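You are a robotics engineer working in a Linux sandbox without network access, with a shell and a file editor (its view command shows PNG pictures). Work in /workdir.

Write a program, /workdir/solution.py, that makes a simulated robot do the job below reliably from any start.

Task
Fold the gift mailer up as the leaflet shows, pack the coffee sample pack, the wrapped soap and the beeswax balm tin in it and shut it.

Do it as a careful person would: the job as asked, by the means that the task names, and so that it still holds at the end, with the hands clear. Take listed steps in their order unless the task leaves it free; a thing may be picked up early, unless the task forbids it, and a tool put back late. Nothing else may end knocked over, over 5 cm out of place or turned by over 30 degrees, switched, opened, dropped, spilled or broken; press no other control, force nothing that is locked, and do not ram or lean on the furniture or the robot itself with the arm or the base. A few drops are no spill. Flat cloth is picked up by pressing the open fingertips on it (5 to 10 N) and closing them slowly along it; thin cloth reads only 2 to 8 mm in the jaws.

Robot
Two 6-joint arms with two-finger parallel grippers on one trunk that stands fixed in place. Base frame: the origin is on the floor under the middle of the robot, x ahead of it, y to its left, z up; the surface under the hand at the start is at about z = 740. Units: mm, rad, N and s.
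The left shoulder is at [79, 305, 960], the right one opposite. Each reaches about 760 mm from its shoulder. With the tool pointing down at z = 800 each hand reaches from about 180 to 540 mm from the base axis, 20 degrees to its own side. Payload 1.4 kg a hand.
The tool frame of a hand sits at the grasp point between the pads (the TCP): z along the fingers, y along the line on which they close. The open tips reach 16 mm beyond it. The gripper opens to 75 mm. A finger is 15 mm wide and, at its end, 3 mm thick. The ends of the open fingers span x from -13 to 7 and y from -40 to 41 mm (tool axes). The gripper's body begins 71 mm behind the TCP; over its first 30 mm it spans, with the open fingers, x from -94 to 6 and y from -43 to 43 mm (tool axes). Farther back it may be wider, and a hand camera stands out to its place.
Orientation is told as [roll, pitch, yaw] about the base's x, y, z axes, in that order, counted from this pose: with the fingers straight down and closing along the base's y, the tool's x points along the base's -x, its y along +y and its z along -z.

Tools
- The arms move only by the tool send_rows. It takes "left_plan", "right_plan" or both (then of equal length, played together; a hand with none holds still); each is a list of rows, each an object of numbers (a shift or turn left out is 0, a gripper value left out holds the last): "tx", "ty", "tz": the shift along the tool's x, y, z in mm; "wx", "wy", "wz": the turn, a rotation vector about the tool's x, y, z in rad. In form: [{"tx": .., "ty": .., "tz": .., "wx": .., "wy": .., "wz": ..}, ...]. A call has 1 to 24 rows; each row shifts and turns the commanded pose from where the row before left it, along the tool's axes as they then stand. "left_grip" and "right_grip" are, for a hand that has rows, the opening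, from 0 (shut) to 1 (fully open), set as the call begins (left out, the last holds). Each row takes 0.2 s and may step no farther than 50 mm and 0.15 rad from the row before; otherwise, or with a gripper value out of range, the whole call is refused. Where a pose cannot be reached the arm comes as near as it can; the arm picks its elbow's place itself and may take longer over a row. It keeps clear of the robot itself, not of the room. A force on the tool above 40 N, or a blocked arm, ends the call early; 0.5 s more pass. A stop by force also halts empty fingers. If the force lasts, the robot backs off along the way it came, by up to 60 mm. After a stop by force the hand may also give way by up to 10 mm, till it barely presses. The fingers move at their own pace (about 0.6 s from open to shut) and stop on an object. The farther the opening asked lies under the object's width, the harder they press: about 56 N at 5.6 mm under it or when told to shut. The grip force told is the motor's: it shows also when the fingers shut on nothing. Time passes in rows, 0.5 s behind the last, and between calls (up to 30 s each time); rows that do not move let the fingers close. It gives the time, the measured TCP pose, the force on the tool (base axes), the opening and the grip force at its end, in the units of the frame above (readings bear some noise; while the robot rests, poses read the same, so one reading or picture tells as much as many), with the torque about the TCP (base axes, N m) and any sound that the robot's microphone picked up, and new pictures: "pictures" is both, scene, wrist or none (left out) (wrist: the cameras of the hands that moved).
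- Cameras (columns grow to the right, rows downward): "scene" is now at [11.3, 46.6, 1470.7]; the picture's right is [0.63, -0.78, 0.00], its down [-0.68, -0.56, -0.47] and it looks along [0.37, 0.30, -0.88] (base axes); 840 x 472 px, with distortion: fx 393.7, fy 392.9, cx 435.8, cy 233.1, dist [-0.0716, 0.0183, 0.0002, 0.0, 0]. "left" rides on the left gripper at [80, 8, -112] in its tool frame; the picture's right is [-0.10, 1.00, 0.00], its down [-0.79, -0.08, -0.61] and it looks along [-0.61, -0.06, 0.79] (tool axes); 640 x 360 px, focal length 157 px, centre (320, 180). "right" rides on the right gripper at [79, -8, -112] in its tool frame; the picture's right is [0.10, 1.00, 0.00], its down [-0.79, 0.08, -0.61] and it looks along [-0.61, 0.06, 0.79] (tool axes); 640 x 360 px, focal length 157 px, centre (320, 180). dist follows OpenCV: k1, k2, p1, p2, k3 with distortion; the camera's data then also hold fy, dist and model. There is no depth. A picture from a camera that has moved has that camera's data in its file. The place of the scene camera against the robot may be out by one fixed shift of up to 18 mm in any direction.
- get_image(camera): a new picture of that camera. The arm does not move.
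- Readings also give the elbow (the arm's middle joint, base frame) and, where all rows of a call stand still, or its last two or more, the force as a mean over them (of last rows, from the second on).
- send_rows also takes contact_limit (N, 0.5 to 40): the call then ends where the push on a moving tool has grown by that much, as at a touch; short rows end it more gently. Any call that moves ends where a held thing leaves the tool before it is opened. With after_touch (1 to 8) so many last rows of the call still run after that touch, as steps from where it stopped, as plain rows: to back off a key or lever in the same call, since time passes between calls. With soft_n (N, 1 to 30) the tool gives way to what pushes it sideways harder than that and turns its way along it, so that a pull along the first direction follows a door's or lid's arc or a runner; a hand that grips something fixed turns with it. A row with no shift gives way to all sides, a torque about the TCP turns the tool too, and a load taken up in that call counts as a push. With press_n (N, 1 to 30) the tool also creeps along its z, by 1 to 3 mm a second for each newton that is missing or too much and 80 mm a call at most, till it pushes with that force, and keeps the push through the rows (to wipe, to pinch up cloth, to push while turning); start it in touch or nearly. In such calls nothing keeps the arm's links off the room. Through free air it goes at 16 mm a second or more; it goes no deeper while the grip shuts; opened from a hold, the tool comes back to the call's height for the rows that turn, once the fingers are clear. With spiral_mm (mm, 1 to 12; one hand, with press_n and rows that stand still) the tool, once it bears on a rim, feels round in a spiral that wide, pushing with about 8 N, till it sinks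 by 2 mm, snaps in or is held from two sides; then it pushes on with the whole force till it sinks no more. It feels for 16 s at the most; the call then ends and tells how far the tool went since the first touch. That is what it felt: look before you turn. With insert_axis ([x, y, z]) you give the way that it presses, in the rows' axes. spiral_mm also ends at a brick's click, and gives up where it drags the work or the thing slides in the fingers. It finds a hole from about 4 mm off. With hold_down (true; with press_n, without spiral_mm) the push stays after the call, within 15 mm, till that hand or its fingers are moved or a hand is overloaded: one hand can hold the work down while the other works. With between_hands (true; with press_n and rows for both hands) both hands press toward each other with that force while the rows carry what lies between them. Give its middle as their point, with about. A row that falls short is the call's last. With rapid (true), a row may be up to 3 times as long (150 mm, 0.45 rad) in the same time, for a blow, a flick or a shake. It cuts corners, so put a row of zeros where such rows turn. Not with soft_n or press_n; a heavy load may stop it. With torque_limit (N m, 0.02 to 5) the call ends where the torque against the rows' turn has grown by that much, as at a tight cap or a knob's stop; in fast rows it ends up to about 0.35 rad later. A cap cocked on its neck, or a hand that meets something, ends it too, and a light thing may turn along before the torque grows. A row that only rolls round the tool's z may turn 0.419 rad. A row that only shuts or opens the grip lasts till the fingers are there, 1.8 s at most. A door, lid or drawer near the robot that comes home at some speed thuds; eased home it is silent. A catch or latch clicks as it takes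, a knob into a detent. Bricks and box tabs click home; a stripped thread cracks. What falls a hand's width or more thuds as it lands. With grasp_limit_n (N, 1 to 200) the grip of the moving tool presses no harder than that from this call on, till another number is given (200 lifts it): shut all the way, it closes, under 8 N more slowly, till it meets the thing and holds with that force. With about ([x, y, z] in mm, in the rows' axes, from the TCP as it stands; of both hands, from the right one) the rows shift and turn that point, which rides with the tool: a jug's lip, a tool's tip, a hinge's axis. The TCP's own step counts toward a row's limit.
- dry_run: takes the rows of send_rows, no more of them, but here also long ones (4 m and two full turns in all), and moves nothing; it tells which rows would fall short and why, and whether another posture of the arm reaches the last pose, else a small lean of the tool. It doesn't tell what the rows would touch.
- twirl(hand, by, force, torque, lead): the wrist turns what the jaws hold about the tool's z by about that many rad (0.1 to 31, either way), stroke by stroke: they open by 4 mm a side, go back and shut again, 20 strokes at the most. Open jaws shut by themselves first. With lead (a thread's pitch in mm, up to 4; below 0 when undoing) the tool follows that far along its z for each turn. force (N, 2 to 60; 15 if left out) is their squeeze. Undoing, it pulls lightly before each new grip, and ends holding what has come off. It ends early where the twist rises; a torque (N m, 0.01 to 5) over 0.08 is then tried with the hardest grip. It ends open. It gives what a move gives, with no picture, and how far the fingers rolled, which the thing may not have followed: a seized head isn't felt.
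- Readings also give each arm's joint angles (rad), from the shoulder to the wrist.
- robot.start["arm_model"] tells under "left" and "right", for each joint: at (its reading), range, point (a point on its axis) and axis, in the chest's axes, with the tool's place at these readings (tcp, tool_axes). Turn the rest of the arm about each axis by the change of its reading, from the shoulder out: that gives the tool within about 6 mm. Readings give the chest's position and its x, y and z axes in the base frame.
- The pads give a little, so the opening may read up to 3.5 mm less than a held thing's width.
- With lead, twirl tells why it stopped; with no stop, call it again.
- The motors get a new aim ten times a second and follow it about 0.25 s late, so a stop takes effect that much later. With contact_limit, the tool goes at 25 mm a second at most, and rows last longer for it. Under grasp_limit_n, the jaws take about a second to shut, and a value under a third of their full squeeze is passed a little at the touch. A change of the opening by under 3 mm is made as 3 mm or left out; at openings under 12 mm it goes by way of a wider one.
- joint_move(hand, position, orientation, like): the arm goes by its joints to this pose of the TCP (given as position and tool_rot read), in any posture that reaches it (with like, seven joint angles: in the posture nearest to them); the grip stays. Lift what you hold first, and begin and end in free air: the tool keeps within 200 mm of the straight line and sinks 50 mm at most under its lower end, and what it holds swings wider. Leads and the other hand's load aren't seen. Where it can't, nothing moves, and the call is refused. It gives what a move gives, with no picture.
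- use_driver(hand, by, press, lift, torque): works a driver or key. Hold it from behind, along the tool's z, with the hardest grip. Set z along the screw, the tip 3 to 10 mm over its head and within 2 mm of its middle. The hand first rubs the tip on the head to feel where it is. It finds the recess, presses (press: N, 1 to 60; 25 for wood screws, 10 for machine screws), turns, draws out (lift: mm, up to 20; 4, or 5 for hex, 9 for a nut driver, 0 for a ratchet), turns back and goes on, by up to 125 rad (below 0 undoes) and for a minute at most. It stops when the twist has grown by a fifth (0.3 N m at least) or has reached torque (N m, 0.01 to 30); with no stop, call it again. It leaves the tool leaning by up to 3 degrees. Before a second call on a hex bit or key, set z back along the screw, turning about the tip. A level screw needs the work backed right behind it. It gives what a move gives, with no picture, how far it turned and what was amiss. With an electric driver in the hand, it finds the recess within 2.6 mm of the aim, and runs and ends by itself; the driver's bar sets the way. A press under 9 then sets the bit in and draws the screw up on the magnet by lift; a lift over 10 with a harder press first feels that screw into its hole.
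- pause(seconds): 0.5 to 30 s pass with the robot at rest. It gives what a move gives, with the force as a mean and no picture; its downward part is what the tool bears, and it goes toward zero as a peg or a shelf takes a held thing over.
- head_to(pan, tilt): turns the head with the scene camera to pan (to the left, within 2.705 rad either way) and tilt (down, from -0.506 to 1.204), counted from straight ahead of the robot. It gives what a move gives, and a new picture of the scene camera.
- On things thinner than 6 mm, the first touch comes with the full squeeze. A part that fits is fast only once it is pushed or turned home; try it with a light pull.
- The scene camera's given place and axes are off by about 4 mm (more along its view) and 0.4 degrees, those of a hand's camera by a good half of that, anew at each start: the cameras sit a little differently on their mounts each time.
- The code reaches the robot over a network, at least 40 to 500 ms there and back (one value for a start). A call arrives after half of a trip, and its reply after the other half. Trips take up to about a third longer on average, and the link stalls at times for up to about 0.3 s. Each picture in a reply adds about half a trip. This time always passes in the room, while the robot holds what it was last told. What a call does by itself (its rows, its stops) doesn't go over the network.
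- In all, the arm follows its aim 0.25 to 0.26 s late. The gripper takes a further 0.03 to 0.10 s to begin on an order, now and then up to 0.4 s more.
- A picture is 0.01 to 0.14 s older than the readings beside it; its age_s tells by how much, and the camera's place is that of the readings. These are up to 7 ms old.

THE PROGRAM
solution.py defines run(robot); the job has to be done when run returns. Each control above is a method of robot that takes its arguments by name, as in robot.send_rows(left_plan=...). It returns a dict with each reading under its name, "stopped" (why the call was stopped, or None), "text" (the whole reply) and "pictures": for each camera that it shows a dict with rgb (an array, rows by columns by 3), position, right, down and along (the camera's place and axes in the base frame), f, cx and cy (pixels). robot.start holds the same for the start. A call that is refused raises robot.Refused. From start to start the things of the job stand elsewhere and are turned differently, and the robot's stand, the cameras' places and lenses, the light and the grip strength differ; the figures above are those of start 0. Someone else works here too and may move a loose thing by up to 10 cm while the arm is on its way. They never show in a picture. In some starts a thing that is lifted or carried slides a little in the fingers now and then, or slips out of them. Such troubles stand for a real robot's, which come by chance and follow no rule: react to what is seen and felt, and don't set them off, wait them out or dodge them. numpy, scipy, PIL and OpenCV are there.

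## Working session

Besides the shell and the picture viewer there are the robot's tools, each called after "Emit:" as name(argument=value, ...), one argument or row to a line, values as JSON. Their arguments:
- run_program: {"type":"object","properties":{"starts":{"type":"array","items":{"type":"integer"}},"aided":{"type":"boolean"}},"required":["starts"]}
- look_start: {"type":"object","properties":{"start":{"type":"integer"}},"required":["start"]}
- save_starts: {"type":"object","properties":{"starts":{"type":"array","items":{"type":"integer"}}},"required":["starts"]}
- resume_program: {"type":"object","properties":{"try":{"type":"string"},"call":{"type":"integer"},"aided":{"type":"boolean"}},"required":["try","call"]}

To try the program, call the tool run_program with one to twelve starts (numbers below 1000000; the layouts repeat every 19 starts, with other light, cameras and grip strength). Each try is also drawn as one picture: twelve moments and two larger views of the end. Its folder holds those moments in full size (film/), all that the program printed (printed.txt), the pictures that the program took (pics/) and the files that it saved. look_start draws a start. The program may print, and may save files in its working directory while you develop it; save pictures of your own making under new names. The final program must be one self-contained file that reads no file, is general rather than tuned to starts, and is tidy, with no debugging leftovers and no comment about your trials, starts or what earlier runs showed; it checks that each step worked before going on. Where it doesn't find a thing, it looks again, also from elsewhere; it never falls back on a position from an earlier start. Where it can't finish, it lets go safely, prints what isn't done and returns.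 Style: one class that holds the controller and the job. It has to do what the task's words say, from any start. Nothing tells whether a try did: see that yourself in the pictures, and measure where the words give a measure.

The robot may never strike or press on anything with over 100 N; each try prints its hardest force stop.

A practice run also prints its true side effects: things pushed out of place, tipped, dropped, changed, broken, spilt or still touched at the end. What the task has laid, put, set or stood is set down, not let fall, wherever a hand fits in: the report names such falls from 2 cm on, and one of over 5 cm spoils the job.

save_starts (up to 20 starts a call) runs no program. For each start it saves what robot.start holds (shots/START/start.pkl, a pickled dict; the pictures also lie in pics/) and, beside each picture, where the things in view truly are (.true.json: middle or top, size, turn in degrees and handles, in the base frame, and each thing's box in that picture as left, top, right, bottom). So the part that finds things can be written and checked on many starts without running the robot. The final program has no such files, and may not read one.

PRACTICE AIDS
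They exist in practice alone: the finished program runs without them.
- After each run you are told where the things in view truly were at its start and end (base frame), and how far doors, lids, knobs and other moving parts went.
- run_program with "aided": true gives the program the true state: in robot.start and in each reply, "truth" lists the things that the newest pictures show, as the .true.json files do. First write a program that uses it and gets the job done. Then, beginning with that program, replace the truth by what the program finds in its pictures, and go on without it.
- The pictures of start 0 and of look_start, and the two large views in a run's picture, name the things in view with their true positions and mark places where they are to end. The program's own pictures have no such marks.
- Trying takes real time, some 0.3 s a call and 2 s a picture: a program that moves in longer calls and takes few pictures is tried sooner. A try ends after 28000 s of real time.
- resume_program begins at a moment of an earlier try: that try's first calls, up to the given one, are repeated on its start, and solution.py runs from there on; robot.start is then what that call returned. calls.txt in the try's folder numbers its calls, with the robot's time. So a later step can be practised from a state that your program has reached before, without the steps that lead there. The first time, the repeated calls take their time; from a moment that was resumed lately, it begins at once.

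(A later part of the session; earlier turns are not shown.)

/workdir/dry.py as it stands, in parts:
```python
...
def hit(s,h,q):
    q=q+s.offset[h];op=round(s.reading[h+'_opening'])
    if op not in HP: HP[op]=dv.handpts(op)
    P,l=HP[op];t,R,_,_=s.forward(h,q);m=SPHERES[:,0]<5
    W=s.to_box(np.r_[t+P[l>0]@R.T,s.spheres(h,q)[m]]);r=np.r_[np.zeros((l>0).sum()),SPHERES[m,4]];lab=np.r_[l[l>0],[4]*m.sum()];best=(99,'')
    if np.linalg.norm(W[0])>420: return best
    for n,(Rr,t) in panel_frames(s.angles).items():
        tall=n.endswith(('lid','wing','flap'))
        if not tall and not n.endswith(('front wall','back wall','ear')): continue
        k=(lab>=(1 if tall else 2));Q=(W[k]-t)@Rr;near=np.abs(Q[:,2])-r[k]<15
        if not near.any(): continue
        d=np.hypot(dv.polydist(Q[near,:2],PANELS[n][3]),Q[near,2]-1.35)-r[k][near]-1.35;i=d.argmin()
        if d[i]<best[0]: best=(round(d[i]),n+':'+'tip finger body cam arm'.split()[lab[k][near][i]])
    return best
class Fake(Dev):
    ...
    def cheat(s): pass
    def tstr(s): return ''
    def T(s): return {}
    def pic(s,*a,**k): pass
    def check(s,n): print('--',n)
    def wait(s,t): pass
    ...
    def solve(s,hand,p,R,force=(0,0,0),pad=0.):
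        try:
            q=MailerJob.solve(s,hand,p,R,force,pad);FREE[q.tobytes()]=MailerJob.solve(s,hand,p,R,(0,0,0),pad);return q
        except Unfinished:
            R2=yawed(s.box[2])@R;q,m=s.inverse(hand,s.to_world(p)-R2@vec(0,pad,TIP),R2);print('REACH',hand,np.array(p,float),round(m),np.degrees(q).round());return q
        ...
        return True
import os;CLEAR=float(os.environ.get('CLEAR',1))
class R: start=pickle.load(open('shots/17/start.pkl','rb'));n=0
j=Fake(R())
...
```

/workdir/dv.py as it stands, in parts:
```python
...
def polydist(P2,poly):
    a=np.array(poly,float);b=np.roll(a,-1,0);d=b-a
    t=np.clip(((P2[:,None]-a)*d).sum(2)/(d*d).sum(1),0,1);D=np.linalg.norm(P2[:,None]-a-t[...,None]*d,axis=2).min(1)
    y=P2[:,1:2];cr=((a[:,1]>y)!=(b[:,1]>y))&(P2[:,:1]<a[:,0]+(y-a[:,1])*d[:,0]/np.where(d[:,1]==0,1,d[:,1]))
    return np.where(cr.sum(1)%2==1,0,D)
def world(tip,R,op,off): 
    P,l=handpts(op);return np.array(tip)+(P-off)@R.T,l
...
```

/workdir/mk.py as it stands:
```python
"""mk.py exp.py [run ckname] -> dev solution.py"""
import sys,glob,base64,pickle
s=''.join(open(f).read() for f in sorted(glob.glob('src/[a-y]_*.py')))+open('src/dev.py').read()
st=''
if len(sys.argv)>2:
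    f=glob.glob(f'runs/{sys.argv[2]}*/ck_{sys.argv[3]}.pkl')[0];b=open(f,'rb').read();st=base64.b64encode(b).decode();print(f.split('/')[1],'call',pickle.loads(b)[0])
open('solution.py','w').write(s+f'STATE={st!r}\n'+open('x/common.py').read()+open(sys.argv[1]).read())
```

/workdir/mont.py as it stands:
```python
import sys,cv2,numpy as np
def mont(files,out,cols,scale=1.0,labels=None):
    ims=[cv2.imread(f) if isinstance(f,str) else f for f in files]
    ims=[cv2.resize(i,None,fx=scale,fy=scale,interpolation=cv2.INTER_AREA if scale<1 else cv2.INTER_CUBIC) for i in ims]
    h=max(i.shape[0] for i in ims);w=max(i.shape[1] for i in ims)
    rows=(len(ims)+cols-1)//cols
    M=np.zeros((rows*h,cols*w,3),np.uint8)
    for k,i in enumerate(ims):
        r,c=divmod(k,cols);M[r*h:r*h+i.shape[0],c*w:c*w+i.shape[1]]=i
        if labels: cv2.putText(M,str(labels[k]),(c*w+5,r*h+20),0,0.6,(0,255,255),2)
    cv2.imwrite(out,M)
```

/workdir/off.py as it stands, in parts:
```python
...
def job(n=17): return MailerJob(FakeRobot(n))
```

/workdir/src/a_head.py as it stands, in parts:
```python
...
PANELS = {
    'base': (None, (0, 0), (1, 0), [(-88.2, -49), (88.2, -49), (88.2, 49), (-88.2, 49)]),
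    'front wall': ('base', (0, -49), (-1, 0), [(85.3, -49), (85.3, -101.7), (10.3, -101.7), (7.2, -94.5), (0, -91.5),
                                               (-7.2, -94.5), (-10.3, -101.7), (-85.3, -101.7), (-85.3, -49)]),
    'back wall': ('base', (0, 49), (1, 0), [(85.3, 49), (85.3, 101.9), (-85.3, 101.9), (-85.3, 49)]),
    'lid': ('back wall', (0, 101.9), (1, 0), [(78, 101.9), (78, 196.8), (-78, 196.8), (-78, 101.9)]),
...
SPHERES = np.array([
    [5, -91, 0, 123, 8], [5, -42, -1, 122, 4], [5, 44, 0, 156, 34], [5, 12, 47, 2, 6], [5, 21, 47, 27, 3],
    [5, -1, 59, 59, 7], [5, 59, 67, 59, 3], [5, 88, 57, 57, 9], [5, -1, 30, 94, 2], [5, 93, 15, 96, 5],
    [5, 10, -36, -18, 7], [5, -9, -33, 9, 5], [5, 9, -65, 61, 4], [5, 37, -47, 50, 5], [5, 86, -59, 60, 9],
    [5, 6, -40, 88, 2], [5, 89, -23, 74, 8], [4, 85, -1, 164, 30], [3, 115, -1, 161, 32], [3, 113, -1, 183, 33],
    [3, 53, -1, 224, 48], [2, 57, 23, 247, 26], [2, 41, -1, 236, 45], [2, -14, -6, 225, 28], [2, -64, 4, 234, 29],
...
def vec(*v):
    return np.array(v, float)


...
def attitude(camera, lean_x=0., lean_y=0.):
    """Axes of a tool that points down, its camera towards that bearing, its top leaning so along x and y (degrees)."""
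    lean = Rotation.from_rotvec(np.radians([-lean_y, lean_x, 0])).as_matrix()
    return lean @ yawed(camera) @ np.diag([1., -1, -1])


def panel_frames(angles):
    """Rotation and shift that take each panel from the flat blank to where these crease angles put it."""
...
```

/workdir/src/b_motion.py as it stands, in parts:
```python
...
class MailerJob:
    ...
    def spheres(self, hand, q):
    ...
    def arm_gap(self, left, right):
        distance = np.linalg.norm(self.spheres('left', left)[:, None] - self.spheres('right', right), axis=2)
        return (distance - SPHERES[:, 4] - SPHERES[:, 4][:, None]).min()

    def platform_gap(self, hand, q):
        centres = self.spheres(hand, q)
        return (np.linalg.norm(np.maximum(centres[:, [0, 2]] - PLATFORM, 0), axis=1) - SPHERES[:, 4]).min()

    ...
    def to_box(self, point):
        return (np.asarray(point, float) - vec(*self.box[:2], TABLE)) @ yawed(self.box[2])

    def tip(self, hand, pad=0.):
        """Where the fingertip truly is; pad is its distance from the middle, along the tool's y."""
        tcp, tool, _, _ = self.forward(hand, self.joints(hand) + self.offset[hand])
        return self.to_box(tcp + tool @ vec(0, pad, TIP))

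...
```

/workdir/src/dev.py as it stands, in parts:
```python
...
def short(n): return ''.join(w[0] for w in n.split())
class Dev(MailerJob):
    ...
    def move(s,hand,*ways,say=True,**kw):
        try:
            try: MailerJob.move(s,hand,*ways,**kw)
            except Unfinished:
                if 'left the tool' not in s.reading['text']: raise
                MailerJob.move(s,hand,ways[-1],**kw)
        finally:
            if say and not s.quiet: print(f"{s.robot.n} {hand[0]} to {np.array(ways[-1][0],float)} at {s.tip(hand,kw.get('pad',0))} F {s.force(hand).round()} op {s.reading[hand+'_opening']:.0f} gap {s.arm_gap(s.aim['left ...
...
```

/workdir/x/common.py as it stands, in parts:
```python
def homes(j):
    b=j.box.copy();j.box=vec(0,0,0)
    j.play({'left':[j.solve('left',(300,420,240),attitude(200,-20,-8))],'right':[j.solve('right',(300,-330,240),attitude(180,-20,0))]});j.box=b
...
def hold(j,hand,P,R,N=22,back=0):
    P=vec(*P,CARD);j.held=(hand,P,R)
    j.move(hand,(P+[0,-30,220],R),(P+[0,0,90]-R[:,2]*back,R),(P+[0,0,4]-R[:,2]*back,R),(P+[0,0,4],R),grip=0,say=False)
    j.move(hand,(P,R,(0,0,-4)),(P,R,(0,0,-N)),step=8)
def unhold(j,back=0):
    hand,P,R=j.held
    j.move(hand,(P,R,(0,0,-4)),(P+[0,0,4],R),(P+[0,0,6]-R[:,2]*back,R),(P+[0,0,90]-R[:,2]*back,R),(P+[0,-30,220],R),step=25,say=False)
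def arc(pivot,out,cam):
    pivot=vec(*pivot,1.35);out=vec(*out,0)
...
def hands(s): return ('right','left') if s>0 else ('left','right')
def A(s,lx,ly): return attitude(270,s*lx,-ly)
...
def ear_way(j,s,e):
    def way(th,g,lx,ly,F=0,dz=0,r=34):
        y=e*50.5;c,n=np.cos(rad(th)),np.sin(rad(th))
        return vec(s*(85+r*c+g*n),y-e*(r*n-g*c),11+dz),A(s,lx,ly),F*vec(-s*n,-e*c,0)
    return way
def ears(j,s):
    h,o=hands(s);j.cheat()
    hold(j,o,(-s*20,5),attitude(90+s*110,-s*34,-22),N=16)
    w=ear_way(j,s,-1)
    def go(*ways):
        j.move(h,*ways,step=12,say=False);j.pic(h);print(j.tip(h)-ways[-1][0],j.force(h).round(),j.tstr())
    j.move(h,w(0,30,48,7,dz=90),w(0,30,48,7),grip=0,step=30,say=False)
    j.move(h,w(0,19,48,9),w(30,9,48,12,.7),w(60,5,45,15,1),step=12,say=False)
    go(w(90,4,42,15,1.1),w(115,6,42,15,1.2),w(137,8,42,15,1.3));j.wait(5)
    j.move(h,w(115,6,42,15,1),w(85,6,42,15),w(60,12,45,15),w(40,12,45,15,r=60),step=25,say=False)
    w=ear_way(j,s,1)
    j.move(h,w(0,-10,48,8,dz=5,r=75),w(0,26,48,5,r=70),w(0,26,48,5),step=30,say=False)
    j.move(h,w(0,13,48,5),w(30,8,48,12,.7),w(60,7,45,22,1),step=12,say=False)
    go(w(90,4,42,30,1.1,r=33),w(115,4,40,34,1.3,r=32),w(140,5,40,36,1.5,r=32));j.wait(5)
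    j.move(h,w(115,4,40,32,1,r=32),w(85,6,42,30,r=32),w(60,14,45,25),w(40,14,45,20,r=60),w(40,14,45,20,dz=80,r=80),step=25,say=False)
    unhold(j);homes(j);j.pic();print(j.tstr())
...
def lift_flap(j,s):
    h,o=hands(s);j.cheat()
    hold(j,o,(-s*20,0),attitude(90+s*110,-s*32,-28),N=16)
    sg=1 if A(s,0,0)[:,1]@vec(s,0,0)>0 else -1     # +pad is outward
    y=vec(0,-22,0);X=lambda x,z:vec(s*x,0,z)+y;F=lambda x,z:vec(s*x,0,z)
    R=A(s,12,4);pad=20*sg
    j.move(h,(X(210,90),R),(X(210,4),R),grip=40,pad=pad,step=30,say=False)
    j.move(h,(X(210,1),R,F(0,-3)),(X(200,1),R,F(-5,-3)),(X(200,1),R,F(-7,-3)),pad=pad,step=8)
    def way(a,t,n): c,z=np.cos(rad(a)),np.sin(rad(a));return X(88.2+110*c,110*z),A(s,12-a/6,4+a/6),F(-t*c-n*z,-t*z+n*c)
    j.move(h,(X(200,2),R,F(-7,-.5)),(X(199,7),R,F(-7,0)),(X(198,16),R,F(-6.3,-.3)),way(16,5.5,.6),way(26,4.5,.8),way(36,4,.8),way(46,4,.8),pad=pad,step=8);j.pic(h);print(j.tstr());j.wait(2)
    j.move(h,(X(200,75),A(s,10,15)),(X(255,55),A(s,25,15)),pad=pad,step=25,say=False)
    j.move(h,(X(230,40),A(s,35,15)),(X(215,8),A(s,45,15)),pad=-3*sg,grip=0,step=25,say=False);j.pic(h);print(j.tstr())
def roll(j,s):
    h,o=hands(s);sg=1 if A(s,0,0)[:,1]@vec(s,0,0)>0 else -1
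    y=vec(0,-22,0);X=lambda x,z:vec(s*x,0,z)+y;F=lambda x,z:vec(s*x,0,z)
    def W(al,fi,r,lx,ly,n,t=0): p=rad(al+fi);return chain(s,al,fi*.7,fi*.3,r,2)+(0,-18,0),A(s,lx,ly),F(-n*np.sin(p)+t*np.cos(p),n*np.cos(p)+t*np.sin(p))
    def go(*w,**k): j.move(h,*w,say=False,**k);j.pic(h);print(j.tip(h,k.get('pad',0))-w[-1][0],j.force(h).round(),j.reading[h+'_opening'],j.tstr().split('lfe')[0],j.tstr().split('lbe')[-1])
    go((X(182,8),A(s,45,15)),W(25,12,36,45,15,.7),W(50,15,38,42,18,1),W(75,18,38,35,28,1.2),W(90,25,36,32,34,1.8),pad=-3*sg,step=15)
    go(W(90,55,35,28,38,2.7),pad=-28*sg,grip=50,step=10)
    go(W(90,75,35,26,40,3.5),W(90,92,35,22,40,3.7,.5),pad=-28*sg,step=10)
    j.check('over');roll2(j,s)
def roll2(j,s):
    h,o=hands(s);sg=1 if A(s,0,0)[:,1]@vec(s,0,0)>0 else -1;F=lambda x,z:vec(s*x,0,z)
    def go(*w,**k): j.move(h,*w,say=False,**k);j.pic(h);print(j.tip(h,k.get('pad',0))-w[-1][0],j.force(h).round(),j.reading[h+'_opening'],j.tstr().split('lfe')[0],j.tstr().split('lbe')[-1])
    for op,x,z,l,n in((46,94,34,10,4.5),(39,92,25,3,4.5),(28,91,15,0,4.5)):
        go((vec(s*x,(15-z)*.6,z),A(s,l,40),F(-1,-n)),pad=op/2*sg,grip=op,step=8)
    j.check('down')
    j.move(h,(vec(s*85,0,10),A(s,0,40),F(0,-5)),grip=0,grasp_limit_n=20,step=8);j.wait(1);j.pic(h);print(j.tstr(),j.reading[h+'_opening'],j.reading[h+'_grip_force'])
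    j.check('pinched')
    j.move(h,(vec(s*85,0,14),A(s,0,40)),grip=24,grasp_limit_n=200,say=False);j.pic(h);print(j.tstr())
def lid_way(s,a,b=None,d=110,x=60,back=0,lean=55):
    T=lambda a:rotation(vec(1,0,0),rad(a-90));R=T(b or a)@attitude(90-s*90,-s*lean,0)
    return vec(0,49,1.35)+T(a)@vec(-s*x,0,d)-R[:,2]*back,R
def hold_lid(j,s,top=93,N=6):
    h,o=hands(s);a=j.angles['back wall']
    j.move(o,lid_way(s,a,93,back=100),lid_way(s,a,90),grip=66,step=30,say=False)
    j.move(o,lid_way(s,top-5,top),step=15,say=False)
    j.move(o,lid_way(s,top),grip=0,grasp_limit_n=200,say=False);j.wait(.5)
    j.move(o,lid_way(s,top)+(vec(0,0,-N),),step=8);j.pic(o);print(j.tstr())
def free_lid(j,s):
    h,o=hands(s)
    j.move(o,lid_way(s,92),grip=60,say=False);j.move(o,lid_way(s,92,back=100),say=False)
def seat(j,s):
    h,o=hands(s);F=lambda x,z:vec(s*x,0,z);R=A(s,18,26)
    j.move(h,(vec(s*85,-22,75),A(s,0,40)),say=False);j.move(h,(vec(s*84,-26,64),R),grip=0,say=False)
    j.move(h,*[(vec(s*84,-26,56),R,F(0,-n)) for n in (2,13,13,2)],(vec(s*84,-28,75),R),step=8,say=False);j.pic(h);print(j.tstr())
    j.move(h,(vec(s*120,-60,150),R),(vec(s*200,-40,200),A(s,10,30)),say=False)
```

Emit:
resume_program(
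  try="054_start17",
  call=158,
  aided=true,
)

```text
start 17: the program ran to its end; ended at 397 s after 13 calls; force stops 0; side effects: none; picture: runs/055_start17/film.png
truly, at the start (base frame, mm): gift mailer middle [367.0, 133.0, 741.0], turned -81.0 degrees; coffee sample pack middle [437.0, -128.0, 756.0], turned -81.0 degrees; gift mailer inside top [371.0, 134.0, 743.0], turned -81.0 degrees; wrapped soap middle [351.0, -141.0, 756.0], turned -81.0 degrees; beeswax balm tin middle [279.0, -152.0, 756.0], turned -81.0 degrees; goods board middle [363.0, -139.0, 744.0], turned -81.0 degrees; gift mailer front wall middle [293.0, 122.0, 741.0], turned to 0.0 degrees (shut 90.0, open 0.0); gift mailer right inner wall middle [393.0, -39.0, 741.0], turned to 0.0 degrees (shut 90.0, open 0.0); gift mailer right front ear middle [310.0, 17.0, 741.0], turned to -0.0 degrees (shut 90.0, open 0.0); gift mailer right wall top middle [389.0, -10.0, 741.0], turned to -0.0 degrees (shut 90.0, open 0.0); gift mailer left front ear middle [278.0, 227.0, 741.0], turned to -0.0 degrees (shut 90.0, open 0.0); gift mailer right outer wall middle [384.0, 19.0, 741.0], turned to -0.0 degrees (shut 90.0, open 0.0); gift mailer left outer wall middle [349.0, 247.0, 741.0], turned to -0.0 degrees (shut 90.0, open 0.0); gift mailer left wall top middle [345.0, 276.0, 741.0], turned to -0.0 degrees (shut 90.0, open 0.0); gift mailer back wall middle [442.0, 144.0, 741.0], turned to -0.0 degrees (shut 90.0, open 0.0); gift mailer right back ear middle [456.0, 39.0, 741.0], turned to 0.0 degrees (shut 90.0, open 0.0)
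truly, at the end (base frame, mm): gift mailer middle [385.0, 211.0, 741.0], turned -84.0 degrees; coffee sample pack middle [437.0, -128.0, 756.0], turned -81.0 degrees; gift mailer inside top [389.0, 212.0, 743.0], turned -84.0 degrees; gift mailer front wall middle [332.0, 206.0, 767.0], turned to 81.4 degrees (shut 90.0, open 0.0); gift mailer right inner wall middle [394.0, 130.0, 770.0], turned to 99.7 degrees (shut 90.0, open 0.0); gift mailer back wall middle [434.0, 216.0, 768.0], turned to 88.9 degrees (shut 90.0, open 0.0); gift mailer right outer wall middle [394.0, 123.0, 768.0], turned to 89.5 degrees (shut 90.0, open 0.0); gift mailer right front ear middle [362.0, 123.0, 769.0], turned to 89.6 degrees (shut 90.0, open 0.0); gift mailer right wall top middle [394.0, 126.0, 795.0], turned to 79.4 degrees (shut 90.0, open 0.0); gift mailer lid middle [435.0, 216.0, 842.0], turned to 0.9 degrees (shut 90.0, open 0.0); gift mailer left back ear middle [404.0, 301.0, 767.0], turned to 82.6 degrees (shut 90.0, open 0.0); gift mailer left front ear middle [343.0, 298.0, 769.0], turned to 74.3 degrees (shut 90.0, open 0.0); gift mailer right lid wing middle [445.0, 121.0, 842.0], turned to 0.0 degrees (shut 90.0, open 0.0); gift mailer left outer wall middle [373.0, 326.0, 742.0], turned to 0.3 degrees (shut 90.0, open 0.0); gift mailer left lid wing middle [425.0, 312.0, 842.0], turned to 0.4 degrees (shut 90.0, open 0.0); gift mailer tuck flap middle [425.0, 215.0, 910.0], turned to 26.3 degrees (shut 90.0, open 0.0)
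truly, parts that move: gift mailer front wall turns from 90 (shut) to 0 (open) degrees: 0 at the start, 0 to 81.7 on the way, 81.4 at the end; gift mailer right inner wall turns from 90 (shut) to 0 (open) degrees: 0 at the start, 0 to 108.3 on the way, 99.7 at the end; gift mailer right front ear turns from 90 (shut) to 0 (open) degrees: -0 at the start, -0 to 90.1 on the way, 89.6 at the end; gift mailer right wall top turns from 90 (shut) to 0 (open) degrees: -0 at the start, -0 to 79.4 on the way, 79.4 at the end; gift mailer left front ear turns from 90 (shut) to 0 (open) degrees: -0 at the start, -0 to 74.3 on the way, 74.3 at the end; gift mailer right outer wall turns from 90 (shut) to 0 (open) degrees: -0 at the start, -0 to 90.4 on the way, 89.5 at the end; gift mailer left outer wall turns from 90 (shut) to 0 (open) degrees: -0 at the start, -0 to 0.3 on the way, 0.3 at the end; gift mailer left wall top turns from 90 (shut) to 0 (open) degrees: -0 at the start, -0 to -0 on the way, 0 at the end
box 387,212,-83 fw=82 bw=89 l=3 tf=26 lfe=74 lbe=83 rfe=90 row=90 rwt=79 riw=100
checkpoint right 168 box 387,212,-83 fw=82 bw=89 tf=26 lfe=74 lbe=83
!! ['stopped in row 20 (right hand): the arm was blocked (hand on something outside); the commanded pose is now the measured one']
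171 r to [20.   0.   2.7] at [14.7  2.8 11.1] F [-1.  0.  0.] op 0 gap 172 box 385,211,-84 fw=81 bw=89 lfe=74 lbe=83 rfe=90 row=90 rwt=79 riw=100
UNFINISHED the right arm was stopped
```

```bash
cd /workdir; ls runs/055_start17/film; cat dv.py; python -c "
import cv2
im=cv2.imread('runs/055_start17/film.png');print(im.shape);cv2.imwrite('v/a.png',im[620:1000])"
```

```text
00_363s.png
01_363s.png
02_385s.png
03_385s.png
04_385s.png
05_385s.png
06_385s.png
07_385s.png
08_385s.png
09_385s.png
10_397s.png
11_397s.png
"""offline design helpers"""
import sys;sys.path.insert(0,'/workdir/src')
from a_head import *
from L import Chain,MODEL,balls,GUARD
from mont import mont
np.set_printoptions(precision=1,suppress=True,linewidth=200)
CH={h:Chain(MODEL[h]) for h in MODEL}
def handpts(op):
    P=[];lab=[]
    for s in (1,-1):
        for d in list(np.arange(0,60,4))+[60,66,73,80,87]:
            w=4+.9*d if d<=50 else min(94,49+(d-50)*3);t=3+.3*d if d<60 else 28
            for x in np.linspace(6,-w,int(w/6)+2):
                for y in (0,t): P.append((x,s*(op/2+y),16-d));lab.append(0 if d<14 else 1)
    for x in np.linspace(6,-94,11):
        for y in np.linspace(-43,43,9):
            for z in(-71,-86,-101): P.append((x,y,z));lab.append(2)
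    for a in np.arange(0,6.28,.4):
        for z in range(-101,-200,-12): P.append((-44+35*np.cos(a),35*np.sin(a),z));lab.append(2)
    for x in(62,80,98):
        for y in(-22,0,22):
            for z in(-100,-118,-136): P.append((x,y,z));lab.append(3)
    for x in range(10,62,8): P.append((x,0,-122));lab.append(3)
    return np.array(P),np.array(lab)
def polydist(P2,poly):
    a=np.array(poly,float);b=np.roll(a,-1,0);d=b-a
    t=np.clip(((P2[:,None]-a)*d).sum(2)/(d*d).sum(1),0,1);D=np.linalg.norm(P2[:,None]-a-t[...,None]*d,axis=2).min(1)
    y=P2[:,1:2];cr=((a[:,1]>y)!=(b[:,1]>y))&(P2[:,:1]<a[:,0]+(y-a[:,1])*d[:,0]/np.where(d[:,1]==0,1,d[:,1]))
    return np.where(cr.sum(1)%2==1,0,D)
def world(tip,R,op,off): 
    P,l=handpts(op);return np.array(tip)+(P-off)@R.T,l
def clear(tip,R,op,ang,off=(0,0,16),lim=8):
    W,l=world(tip,R,op,off);out={}
    for n,(Rr,t) in panel_frames(ang).items():
        Q=(W-t)@Rr;d=np.hypot(polydist(Q[:,:2],PANELS[n][3]),Q[:,2]-1.35)-1.35;d[l==0]+=0
        i=d.argmin()
        if d[i]<lim: out[n]=(round(d[i]),'tip finger body cam'.split()[l[i]])
    z=W[l>1,2].min()
    if z<30: out['low']=round(z)
    return out
def ikq(h,box,tip,R,off=(0,0,16)):
    Rb=yawed(box[2]);R=Rb@R;p=vec(box[0],box[1],740)+Rb@np.array(tip,float)-R@np.array(off,float)
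    az=np.arctan2(p[1]-(300 if h=='left' else -300),p[0]-60)*(-1 if h=='left' else 1)
    q,e=CH[h].ik(p,R,vec(az,.6,1.4,.9,1.57,0),80);m=np.minimum(q-CH[h].rng[:,0],CH[h].rng[:,1]-q)
    return q,e,np.degrees(m.min()),m.argmin()+1
def gapq(ql,qr):
    a=balls(CH['left'],ql);b=balls(CH['right'],qr);return (np.linalg.norm(a[:,None]-b,axis=2)-GUARD[:,4]-GUARD[:,4][:,None]).min()
def view(ang,hands,title='',sc=.8):
    ims=[]
    for ax,(u,v) in enumerate((((1,0,0),(0,1,0)),((1,0,0),(0,0,1)),((0,1,0),(0,0,1)))):
        im=np.full((340,400,3),255,np.uint8);M=np.array([u,v],float).T*[sc,-sc];o=(200,200 if ax==0 else 300)
        for n,(R,t) in panel_frames(ang).items():
            P=np.c_[PANELS[n][3],np.full(len(PANELS[n][3]),1.35)]@R.T+t;cv2.polylines(im,[(P@M+o).astype(np.int32)],True,(40,110,170),1,cv2.LINE_AA)
        for k,a in enumerate(hands):
            W,l=world(*a)
            for p in (W@M+o).astype(int): cv2.circle(im,tuple(int(x) for x in p),1,((200,0,0),(0,140,0))[k%2],-1)
        cv2.putText(im,title+' '+('xy','xz','yz')[ax],(5,14),0,.45,(0,0,0));ims.append(im)
    return np.hstack(ims)
(1000, 1280, 3)
```

View /workdir/v/a.png

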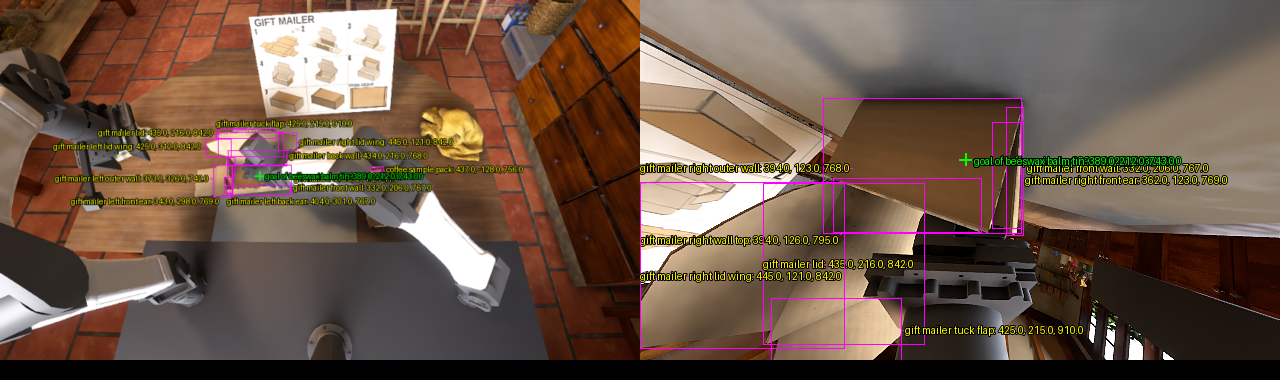

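```bash
cd /workdir; python - <<'E'
s=open('dry.py').read()
s=s.replace("        if not tall and not n.endswith(('front wall','back wall','ear')): continue\n        k=(lab>=(1 if tall else 2))","        side=n.endswith(('outer wall','top','inner wall'))\n        if n=='base' or side and s.angles[n.split()[0]+' outer wall']<80 or n in IGN: continue\n        k=(lab>=(2 if n.endswith('ear') else 1))")
s=s.replace("import os;","import os;IGN=os.environ.get('IGN','').split(',');")
open('dry.py','w').write(s)
s=open('x/common.py').read()
s=s.replace("hold(j,o,(-s*20,0),attitude(90+s*110,-s*32,-28),N=16)","hold(j,o,(-s*10,-8),A(-s,20,25),N=16)")
s=s.replace("""    j.move(h,*[(vec(s*84,-26,56),R,F(0,-n)) for n in (2,13,13,2)],(vec(s*84,-28,75),R),step=8,say=False);j.pic(h);print(j.tstr())
""","""    P=vec(s*84,-26,56)
    for n in (14,20,26):
        j.move(h,(P,R,F(0,-2)),(P,R,F(0,-n)),step=8,say=False);t=j.reading['text'];j.wait(.5);j.pic(h);print(n,j.tip(h),j.tstr())
        if 'click' in t+j.reading['text']: break
    j.move(h,(P,R,F(0,-2)),(vec(s*84,-28,75),R),step=12,say=False)
""")
s+='''
def expect(j,**k):
    for n in j.angles:
        if short(n) in k: j.angles[n]=k[short(n)]
'''
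open('x/common.py','w').write(s)
E
cat > x/c.py <<'E'
def main(j):
    expect(j,bw=89,fw=82,l=0,tf=26,row=90,rwt=90,riw=90,rfe=90,rbe=90)
    seat(j,1);free_lid(j,1);homes(j);j.pic();j.check('right');j.cheat()
    lift_flap(j,-1);j.check('liftedL');roll(j,-1);seat(j,-1);unhold(j);homes(j);j.pic();j.check('sides')
E
python mk.py x/c.py 054 caught; CLEAR=6 python dry.py
```

```text
054_start17 call 158
-- right
HIT ['right'] [array([ 15., -15.,  20.])] (-1, 'lid:finger', 2, np.float64(0.6))
HIT ['right'] [array([ 15., -15.,  16.])] (-1, 'lid:finger', 0, np.float64(0.0))
-- liftedL
-- over
-- down
-- pinched
GUARD ['left'] [array([-95.1, -75.5,  27.9])] arm 58 platform 14
GUARD ['left'] [array([-99.9, -98. ,  18.9])] arm 65 platform 0
GUARD ['left'] [array([-104.7, -120.9,   11.8])] arm 65 platform -8
GUARD ['left'] [array([-84., -28.,  75.])] arm 55 platform -8
HIT ['right'] [array([ 15., -45., 236.])] (-1, 'lid:finger', 0, np.float64(0.0))
-- sides
```

```bash
cd /workdir; cat > t4.py <<'E'
import pickle,itertools
from dv import *
from off import *
j=job();j.box=vec(387,212,-83)
exec(open('x/common.py').read())
ang={'back wall':89,'front wall':86,'tuck flap':26}
for sd in('left','right'):
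    ang.update({sd+' front ear':88,sd+' back ear':88})
for s in(-1,1):
    a=dict(ang);sd='right' if s<0 else 'left';a.update({sd+' outer wall':90,sd+' wall top':90,sd+' inner wall':90})
    h,o=hands(s);work=[j.solve(h,vec(s*85,0,12),A(s,0,40)),j.solve(h,vec(s*50,-18,58),A(s,22,40),pad=28*s),j.solve(h,vec(s*84,-26,56),attitude(90-s*90,0,-12)),j.solve(h,vec(s*74,-10,10),A(s,42,30))]
    res=[]
    for cam,lx,ly,x,y in itertools.product(range(180,361,30),(0,10,20,30),(15,25,35),(-10,10,25),(-15,-5,5)):
        R=attitude(cam,-s*lx,-ly);P=vec(-s*x,y,2.7);W,l=world(P,R,0,(0,0,16))
        try: q=j.solve(o,P,R);qc=j.solve(o,P,R,(0,0,-16))
        except Unfinished: continue
        m=SPHERES[:,0]<5;W=np.r_[W[l>0],j.to_box(j.spheres(o,q)[m])];r=np.r_[np.zeros((l>0).sum()),SPHERES[m,4]];c=99
        for n,(Rr,t) in panel_frames(a).items():
            if n=='base': continue
            Q=(W-t)@Rr;k=np.abs(Q[:,2])-r<20
            if k.any(): c=min(c,(np.hypot(polydist(Q[k,:2],PANELS[n][3]),Q[k,2]-1.35)-1.35-r[k]).min())
        if c<4: continue
        g=min(j.arm_gap(*((w,qq) if h=='left' else (qq,w))) for w in work for qq in(qc,))
        res.append((round(min(c,g*.7)),round(c),round(g),round(j.platform_gap(o,qc)),cam,lx,ly,x,y))
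    print(s);[print(r) for r in sorted(res)[::-1][:8]]
E
cat off.py; python t4.py
```

```text
"""offline MailerJob"""
import glob,pickle
_s=''.join(open(f).read() for f in sorted(glob.glob('/workdir/src/[a-y]_*.py')))
exec(_s)
np.set_printoptions(precision=1,suppress=True,linewidth=200)
class FakeRobot:
    def __init__(s,n=17): s.start=pickle.load(open(f'/workdir/shots/{n}/start.pkl','rb'))
def job(n=17): return MailerJob(FakeRobot(n))
-1
(5, 5, 12, 107, 360, 30, 15, 10, 5)
(4, 4, 22, 108, 360, 30, 15, 25, 5)
(2, 6, 2, 106, 360, 30, 15, -10, 5)
(1, 4, 2, 46, 270, 10, 25, 25, -15)
(0, 4, 1, 45, 270, 10, 25, 10, -15)
(-8, 5, -11, 45, 270, 0, 35, 25, 5)
(-10, 4, -14, 44, 270, 10, 25, -10, -15)
(-11, 6, -16, 108, 330, 20, 25, -10, 5)Traceback (most recent call last):
  File "/workdir/t4.py", line 11, in <module>
    h,o=hands(s);work=[j.solve(h,vec(s*85,0,12),A(s,0,40)),j.solve(h,vec(s*50,-18,58),A(s,22,40),pad=28*s),j.solve(h,vec(s*84,-26,56),attitude(90-s*90,0,-12)),j.solve(h,vec(s*74,-10,10),A(s,42,30))]
                                                                                                           ~~~~~~~^^^^^^^^^^^^^^^^^^^^^^^^^^^^^^^^^^^^^^^^^^^^
  File "<string>", line 191, in solve
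off.Unfinished: the right hand cannot reach [371. 125. 796.]
```

```bash
cd /workdir; python - <<'E'
s=open('x/common.py').read()
s=s.replace("hold(j,o,(-s*10,-8),A(-s,20,25),N=16)","hold(j,o,(-s*20,5),attitude(90+s*110,-s*34,-22),N=16)")
s=s.replace("R=A(s,18,26)","R=attitude(90-s*75,s*18,-18)").replace("vec(s*84,-26,","vec(s*84,-20,")
s=s.replace("j.move(h,(vec(s*85,-22,75),A(s,0,40)),say=False);","j.move(h,(vec(s*85,-22,75),A(s,0,40)),(vec(s*90,-40,85),A(s,10,30)),(vec(s*90,-30,85),R),say=False);")
s=s.replace("step=25,say=False);j.pic(h);print(j.tstr())\ndef roll(j,s):","step=25,say=False)\ndef roll(j,s):")
a=s.index("    j.move(h,(X(230,40)");b=s.index("def roll(j,s)")
s=s[:a]+"    j.move(h,(X(255,130),A(s,25,15)),say=False);unhold(j);homes(j);j.pic();print(j.tstr())\n"+s[b:]
s=s.replace("    go((X(182,8),A(s,45,15))","    j.move(h,(X(235,130),A(s,30,15)),(X(230,40),A(s,35,15)),(X(215,8),A(s,45,15)),pad=-3*sg,grip=0,step=30,say=False)\n    go((X(182,8),A(s,45,15))")
s=s.replace("j.check('over');roll2","roll2").replace("    j.check('down')\n","").replace("    j.check('pinched')\n","")
open('x/common.py','w').write(s)
E
cat > x/c.py <<'E'
def main(j):
    lift_flap(j,1);lift_flap(j,-1);j.check('lifted')
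    for s in (1,-1):
        j.cheat();hold_lid(j,s);j.cheat();expect(j,bw=89,l=3);roll(j,s);seat(j,s);free_lid(j,s);homes(j);j.pic();j.check('side%d'%s)
E
python mk.py x/c.py 041 ears; CLEAR=6 python dry.py
```

```text
041_start17 call 122
HIT ['left'] [array([-29.,  -1.,  15.])] (5, 'front wall:finger', 0, np.float64(1.0))
HIT ['left'] [array([-29., -31., 235.])] (5, 'front wall:finger', 0, np.float64(0.0))
HIT ['right'] [array([29., -1., 15.])] (5, 'front wall:finger', 0, np.float64(1.0))
HIT ['right'] [array([ 29., -31., 235.])] (5, 'front wall:finger', 0, np.float64(0.0))
-- lifted
HIT ['left'] [array([-73.,  52., 120.])] (3, 'left lid wing:finger', 0, np.float64(1.0))
HIT ['left'] [array([-73.,  43., 120.])] (1, 'left lid wing:finger', 0, np.float64(0.0))
-- side1
REACH right [141.9  47.9 168.6] 0 [ 26.  44.  84.  26.  40. 118.]
REACH right [ 60.   50.9 111.3] -13 [ 34.  57.  76.  15.  43. 131.]
REACH right [ 60.   52.8 111.3] -12 [ 34.  56.  77.  12.  44. 130.]
REACH right [ 60.   43.2 111.2] -12 [ 35.  55.  81.  10.  44. 130.]
HIT ['right'] [array([ 76.,  44., 116.])] (-1, 'right lid wing:finger', 0, np.float64(0.5))
REACH right [ 60.   43.2 111.2] -12 [ 35.  55.  81.  10.  44. 130.]
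HIT ['right'] [array([ 76.,  44., 116.])] (2, 'lid:finger', 0, np.float64(0.0))
REACH right [ 60.   45.2 111.3] -13 [ 35.  55.  79.  11.  44. 131.]
REACH right [141.9  43.2 168.6] -1 [ 26.  44.  85.  26.  39. 119.]
-- side-1
```

```bash
cd /workdir; python - <<'E'
s=open('x/common.py').read()
s=s.replace("d=110,x=60,back=0,lean=55","d=92,x=62,back=0,lean=64").replace("R=T(b or a)@attitude(90-s*90,-s*lean,0)","R=T(b or a)@attitude(90+s*90,-s*lean,0)")
open('x/common.py','w').write(s)
E
python mk.py x/c.py 041 ears; CLEAR=6 python dry.py
```

```text
041_start17 call 122
HIT ['left'] [array([-29.,  -1.,  15.])] (5, 'front wall:finger', 0, np.float64(1.0))
HIT ['left'] [array([-29., -31., 235.])] (5, 'front wall:finger', 0, np.float64(0.0))
HIT ['right'] [array([29., -1., 15.])] (5, 'front wall:finger', 0, np.float64(1.0))
HIT ['right'] [array([ 29., -31., 235.])] (5, 'front wall:finger', 0, np.float64(0.0))
-- lifted
REACH left [-151.9   67.1  134.8] -17 [ -31.   48.   75.   94.   33. -135.]
HIT ['left'] [array([-76.,  52., 100.])] (-1, 'lid:finger', 0, np.float64(1.0))
HIT ['left'] [array([-76.,  44., 100.])] (-1, 'left lid wing:finger', 0, np.float64(0.0))
HIT ['left'] [array([-76.,  44., 100.])] (3, 'left lid wing:finger', 0, np.float64(0.0))
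REACH left [-151.9   44.3  137.1] -19 [ -32.   44.   82.   93.   34. -137.]
-- side1
HIT ['right'] [array([ 76.,  44., 100.])] (-1, 'lid:finger', 0, np.float64(0.5))
HIT ['right'] [array([ 76.,  44., 100.])] (2, 'lid:finger', 0, np.float64(0.0))
-- side-1
```

```bash
cd /workdir; python - <<'E'
s=open('x/common.py').read()
s=s.replace("d=92,x=62,back=0,lean=64):","x=60,back=0):\n    d,lean=(110,55) if s>0 else (92,64)").replace("R=T(b or a)@attitude(90+s*90,-s*lean,0)","R=T(b or a)@attitude(0,-s*lean,0)")
open('x/common.py','w').write(s)
E
python mk.py x/c.py 041 ears; CLEAR=0 python dry.py
```

```text
041_start17 call 122
-- lifted
-- side1
HIT ['right'] [array([ 74.,  44., 100.])] (-1, 'lid:finger', 0, np.float64(0.5))
-- side-1
```

Emit:
resume_program(
  try="041_start17",
  call=122,
  aided=true,
)

```text
start 17: the program ran to its end; ended at 348 s after 15 calls; force stops 0; side effects: none; picture: runs/056_start17/film.png
truly, at the start (base frame, mm): gift mailer middle [367.0, 133.0, 741.0], turned -81.0 degrees; coffee sample pack middle [437.0, -128.0, 756.0], turned -81.0 degrees; gift mailer inside top [371.0, 134.0, 743.0], turned -81.0 degrees; wrapped soap middle [351.0, -141.0, 756.0], turned -81.0 degrees; beeswax balm tin middle [279.0, -152.0, 756.0], turned -81.0 degrees; goods board middle [363.0, -139.0, 744.0], turned -81.0 degrees; gift mailer front wall middle [293.0, 122.0, 741.0], turned to 0.0 degrees (shut 90.0, open 0.0); gift mailer right inner wall middle [393.0, -39.0, 741.0], turned to 0.0 degrees (shut 90.0, open 0.0); gift mailer right front ear middle [310.0, 17.0, 741.0], turned to -0.0 degrees (shut 90.0, open 0.0); gift mailer right wall top middle [389.0, -10.0, 741.0], turned to -0.0 degrees (shut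 90.0, open 0.0); gift mailer left front ear middle [278.0, 227.0, 741.0], turned to -0.0 degrees (shut 90.0, open 0.0); gift mailer right outer wall middle [384.0, 19.0, 741.0], turned to -0.0 degrees (shut 90.0, open 0.0); gift mailer left outer wall middle [349.0, 247.0, 741.0], turned to -0.0 degrees (shut 90.0, open 0.0); gift mailer left wall top middle [345.0, 276.0, 741.0], turned to -0.0 degrees (shut 90.0, open 0.0); gift mailer back wall middle [442.0, 144.0, 741.0], turned to -0.0 degrees (shut 90.0, open 0.0); gift mailer right back ear middle [456.0, 39.0, 741.0], turned to 0.0 degrees (shut 90.0, open 0.0)
truly, at the end (base frame, mm): gift mailer middle [392.0, 209.0, 741.0], turned -83.0 degrees; coffee sample pack middle [437.0, -128.0, 756.0], turned -81.0 degrees; gift mailer inside top [396.0, 209.0, 743.0], turned -83.0 degrees; gift mailer front wall middle [340.0, 202.0, 767.0], turned to 81.8 degrees (shut 90.0, open 0.0); gift mailer back wall middle [449.0, 216.0, 767.0], turned to 73.1 degrees (shut 90.0, open 0.0); gift mailer right front ear middle [372.0, 117.0, 769.0], turned to 80.1 degrees (shut 90.0, open 0.0); gift mailer right back ear middle [440.0, 126.0, 772.0], turned to 82.5 degrees (shut 90.0, open 0.0); gift mailer right outer wall middle [407.0, 96.0, 749.0], turned to 16.4 degrees (shut 90.0, open 0.0); gift mailer lid middle [470.0, 219.0, 837.0], turned to -0.6 degrees (shut 90.0, open 0.0); gift mailer right wall top middle [411.0, 67.0, 758.0], turned to 0.3 degrees (shut 90.0, open 0.0); gift mailer left front ear middle [348.0, 294.0, 769.0], turned to 74.3 degrees (shut 90.0, open 0.0); gift mailer left back ear middle [417.0, 300.0, 772.0], turned to 82.8 degrees (shut 90.0, open 0.0); gift mailer right lid wing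 middle [483.0, 124.0, 838.0], turned to 0.0 degrees (shut 90.0, open 0.0); gift mailer left outer wall middle [377.0, 323.0, 742.0], turned to 0.0 degrees (shut 90.0, open 0.0); gift mailer right inner wall middle [414.0, 40.0, 766.0], turned to 0.5 degrees (shut 90.0, open 0.0); gift mailer left lid wing middle [458.0, 314.0, 838.0], turned to 0.1 degrees (shut 90.0, open 0.0)
truly, parts that move: gift mailer front wall turns from 90 (shut) to 0 (open) degrees: 0 at the start, 0 to 81.8 on the way, 81.8 at the end; gift mailer right inner wall turns from 90 (shut) to 0 (open) degrees: 0 at the start, 0 to 12.3 on the way, 0.5 at the end; gift mailer right front ear turns from 90 (shut) to 0 (open) degrees: -0 at the start, -0 to 80.2 on the way, 80.1 at the end; gift mailer right wall top turns from 90 (shut) to 0 (open) degrees: -0 at the start, -0 to 13.4 on the way, 0.3 at the end; gift mailer left front ear turns from 90 (shut) to 0 (open) degrees: -0 at the start, -0 to 74.3 on the way, 74.3 at the end; gift mailer right outer wall turns from 90 (shut) to 0 (open) degrees: -0 at the start, -0 to 39.8 on the way, 16.4 at the end; gift mailer left outer wall turns from 90 (shut) to 0 (open) degrees: -0 at the start, -0 to -0 on the way, 0 at the end; gift mailer left wall top turns from 90 (shut) to 0 (open) degrees: -0 at the start, -0 to -0 on the way, 0 at the end
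124 l to [-20.    5.    2.7] at [-19.4   3.4   4. ] F [-1. -2. 21.] op 0 gap 487 box 391,208,-83 fw=82 bw=73 lfe=74 lbe=83 rfe=80 rbe=82
126 r to [200. -22.   1.] at [195.2 -21.7  -1.5] F [ 8. -1.  2.] op 40 gap 103 box 391,208,-83 fw=82 bw=73 lfe=74 lbe=83 rfe=80 rbe=82
127 r to [164.6 -22.   79.1] at [155.8 -21.4  77.8] F [ 2. -1. -0.] op 40 gap 83 box 391,208,-83 fw=82 bw=73 lfe=74 lbe=83 rfe=80 rbe=82 row=38 rwt=13 riw=12
box 391,208,-83 fw=82 bw=73 lfe=74 lbe=83 rfe=80 rbe=82 row=38 rwt=13 riw=12
box 392,208,-83 fw=82 tf=26 lfe=74 lbe=83
!! ['stopped in row 20 (right hand): the arm was blocked (hand on something outside); the commanded pose is now the measured one']
137 r to [20.   5.   2.7] at [13.5  6.1 10.4] F [-1.  1. -1.] op 0 gap 183 box 392,209,-83 fw=82 bw=73 lfe=74 lbe=83 rfe=80 rbe=82 row=16
UNFINISHED the right arm was stopped
```

```bash
cd /workdir; python -c "
import cv2,glob
f=sorted(glob.glob('runs/056_start17/film/*'))[-1];im=cv2.imread(f);print(im.shape)
cv2.imwrite('v/a.png',cv2.resize(im[120:330,220:560],None,fx=3,fy=3,interpolation=cv2.INTER_CUBIC))"; grep -n "def ears" -A3 runs/041_start17/solution.py | head; cat runs/041_start17/printed.txt | cut -c1-150
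```

```text
(400, 640, 3)
366:def ears(j,s):
367-    h,o=hands(s);j.cheat()
368-    hold(j,o,(-s*20,0),attitude(90+s*90,-s*40,0),N=16)
369-    w=ear_way(j,s,-1)
90 l to [-20.    0.    2.7] at [-22.8   1.9   5.3] F [-1. -1. 19.] op 0 gap 512 box 391,208,-82 fw=85 bw=77
[-1.  -3.6  1.8] [ 2.  0. -0.] box 391,208,-82 fw=83 bw=77 rfe=143
[-2.2  3.2  8.3] [ 2. -2.  2.] box 391,208,-82 fw=82 bw=71 rfe=84 rbe=141
box 391,208,-82 fw=83 tf=26
checkpoint earsR 105 box 391,208,-82 fw=83 tf=26
107 r to [20.   0.   2.7] at [23.  -5.6  0.5] F [ 0. -1. 16.] op 0 gap 259 box 391,208,-82 fw=83 bw=71 rfe=80 rbe=82
[-0.9 -4.3 -2.4] [-1.  1.  1.] box 391,208,-82 fw=83 bw=71 lfe=143 rfe=80 rbe=82
[0.5 1.9 2.7] [-1. -2.  1.] box 391,208,-83 fw=82 bw=73 lfe=84 lbe=141 rfe=80 rbe=82
box 391,208,-83 fw=82 tf=26 lfe=74 lbe=83
checkpoint ears 122 box 391,208,-83 fw=82 tf=26 lfe=74 lbe=83
!! ['the left forearm leant on something, up to 8 N']
124 l to [-20.    0.    2.7] at [-22.2   0.9   5. ] F [ 0. -2. 19.] op 0 gap 510 box 391,204,-83 fw=82 bw=73 lfe=74 lbe=83 rfe=80 rbe=82
126 r to [200.  -22.    1.5] at [198.2 -26.5  -0.5] F [7. 1. 2.] op 0 gap 114 box 391,204,-83 fw=82 bw=73 lfe=74 lbe=83 rfe=80
127 r to [173.  -22.   48.1] at [191.6 -26.9  32.4] F [3. 3. 0.] op 0 gap 134 box 391,204,-83 fw=82 bw=73 lfe=74 lbe=83 rfe=80 row=5 rwt=14 riw=13
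box 391,204,-83 fw=82 bw=73 lfe=74 lbe=83 rfe=80 row=5 rwt=14 riw=13
box 391,204,-83 fw=82 bw=73 lfe=74 lbe=83
checkpoint lifted 131 box 391,204,-83 fw=82 bw=73 lfe=74 lbe=83
[-0.7 -5.5 -5.6] [-0.  1. -2.] 0.0 box 391,204,-83 fw=82 bw=73 lfe=74 lbe=83 rfe=80 rbe=82
[ 0.8 -3.1 -3.9] [ 2. -1.  1.] 43.9 box 391,204,-83 fw=82 bw=73 lfe=74 lbe=83 rfe=80 rbe=82
[ 4.1 -6.1 -7. ] [ 2. -1.  0.] 43.9 box 391,204,-83 fw=82 bw=73 lfe=74 lbe=83 rfe=80 rbe=82
checkpoint over 137 box 391,204,-83 fw=82 bw=73 lfe=74 lbe=83 rfe=80 rbe=82
[-4.4 -4.2 -2.5] [ 5. -4. -0.] 36.7 box 391,204,-83 fw=82 bw=73 lfe=74 lbe=83 rfe=81 rbe=82
[-4.6 -1.6 -2.7] [-2.  2.  1.] 27.7 box 391,204,-83 fw=82 bw=73 lfe=74 lbe=83 rfe=80 rbe=82
[-6.4 -1.9 -0.7] [-1.  1.  1.] 18.7 box 391,204,-83 fw=82 bw=73 lfe=74 lbe=83 rfe=75 rbe=82
144 r to [85.  3. 14.] at [83.3  2.9 13.4] F [ 4. -4.  1.] op 0 gap 30 box 391,204,-83 fw=82 bw=73 lfe=74 lbe=83 rfe=69 rbe=82
box 391,204,-83 fw=82 bw=73 lfe=74 lbe=83 rfe=69 rbe=82 0.0 8.0
box 391,204,-83 fw=82 bw=73 tf=27 lfe=74 lbe=83
checkpoint rollR 151 box 391,204,-83 fw=82 bw=73 tf=27 lfe=74 lbe=83
```

View /workdir/v/a.png

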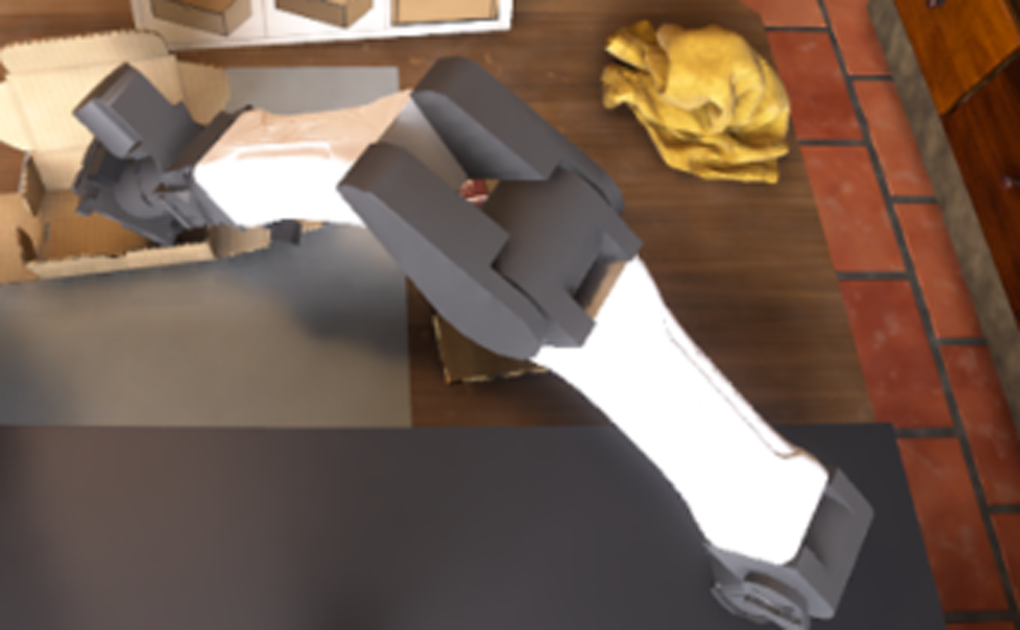

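```bash
cd /workdir; cat > t4.py <<'E'
import pickle,itertools
from dv import *
from off import *
j=job();j.box=vec(387,212,-83)
exec(open('x/common.py').read())
ang={'back wall':79,'front wall':86,'tuck flap':26}
for sd in('left','right'):
    ang.update({sd+' front ear':84,sd+' back ear':84})
for s in(-1,1):
    a=dict(ang)
    h,o=hands(s);work=[j.solve(h,*w) for w in (ear_way(j,s,1)(140,5,40,36,1.5,r=32),ear_way(j,s,-1)(137,8,42,15,1.3),(vec(s*144,-22,80),A(s,5,12),(-s*4,0,0)))]
    res=[]
    for cam,lx,ly,x,y in itertools.product((240,270,300),(10,20,30),(15,22,30),(0,15,30),(-10,0,10)):
        R=attitude(cam,-s*lx,-ly);P=vec(-s*x,y,2.7);W,l=world(P,R,0,(0,0,16));cz=W[l==3,2].min()
        try: q=j.solve(o,P,R);qc=j.solve(o,P,R,(0,0,-16))
        except Unfinished: continue
        m=SPHERES[:,0]<5;W=np.r_[W[l>0],j.to_box(j.spheres(o,q)[m])];r=np.r_[np.zeros((l>0).sum()),SPHERES[m,4]];c=99
        for n,(Rr,t) in panel_frames(a).items():
            if n=='base': continue
            Q=(W-t)@Rr;k=np.abs(Q[:,2])-r<20
            if k.any(): c=min(c,(np.hypot(polydist(Q[k,:2],PANELS[n][3]),Q[k,2]-1.35)-1.35-r[k]).min())
        if c<4: continue
        g=min(j.arm_gap(*((w,qq) if h=='left' else (qq,w))) for w in work for qq in(qc,q))
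        res.append((round(min(c,g*.7)),round(c),round(g),round(j.platform_gap(o,qc)),round(cz),'|',cam,lx,ly,x,y))
    print(s);[print(*r) for r in sorted(res)[::-1][:8]]
E
python t4.py
```

```text
-1
11 11 18 48 49 | 270 10 30 30 0
10 12 14 58 68 | 270 10 22 30 -10
9 9 15 76 38 | 300 20 30 30 10
9 9 12 79 49 | 300 10 30 30 10
7 11 10 47 49 | 270 10 30 15 0
7 7 21 58 49 | 270 10 30 30 10
7 7 13 57 49 | 270 10 30 15 10
5 5 17 56 60 | 270 20 22 30 -10
1
11 11 22 21 49 | 270 10 30 30 0
11 11 16 23 49 | 270 10 30 15 0
9 9 16 37 68 | 270 10 22 15 -10
9 9 15 33 38 | 240 20 30 30 10
8 8 25 36 68 | 270 10 22 30 -10
8 8 19 34 21 | 240 30 30 15 10
8 8 18 23 41 | 270 20 30 0 0
7 7 21 31 49 | 270 10 30 30 10
```

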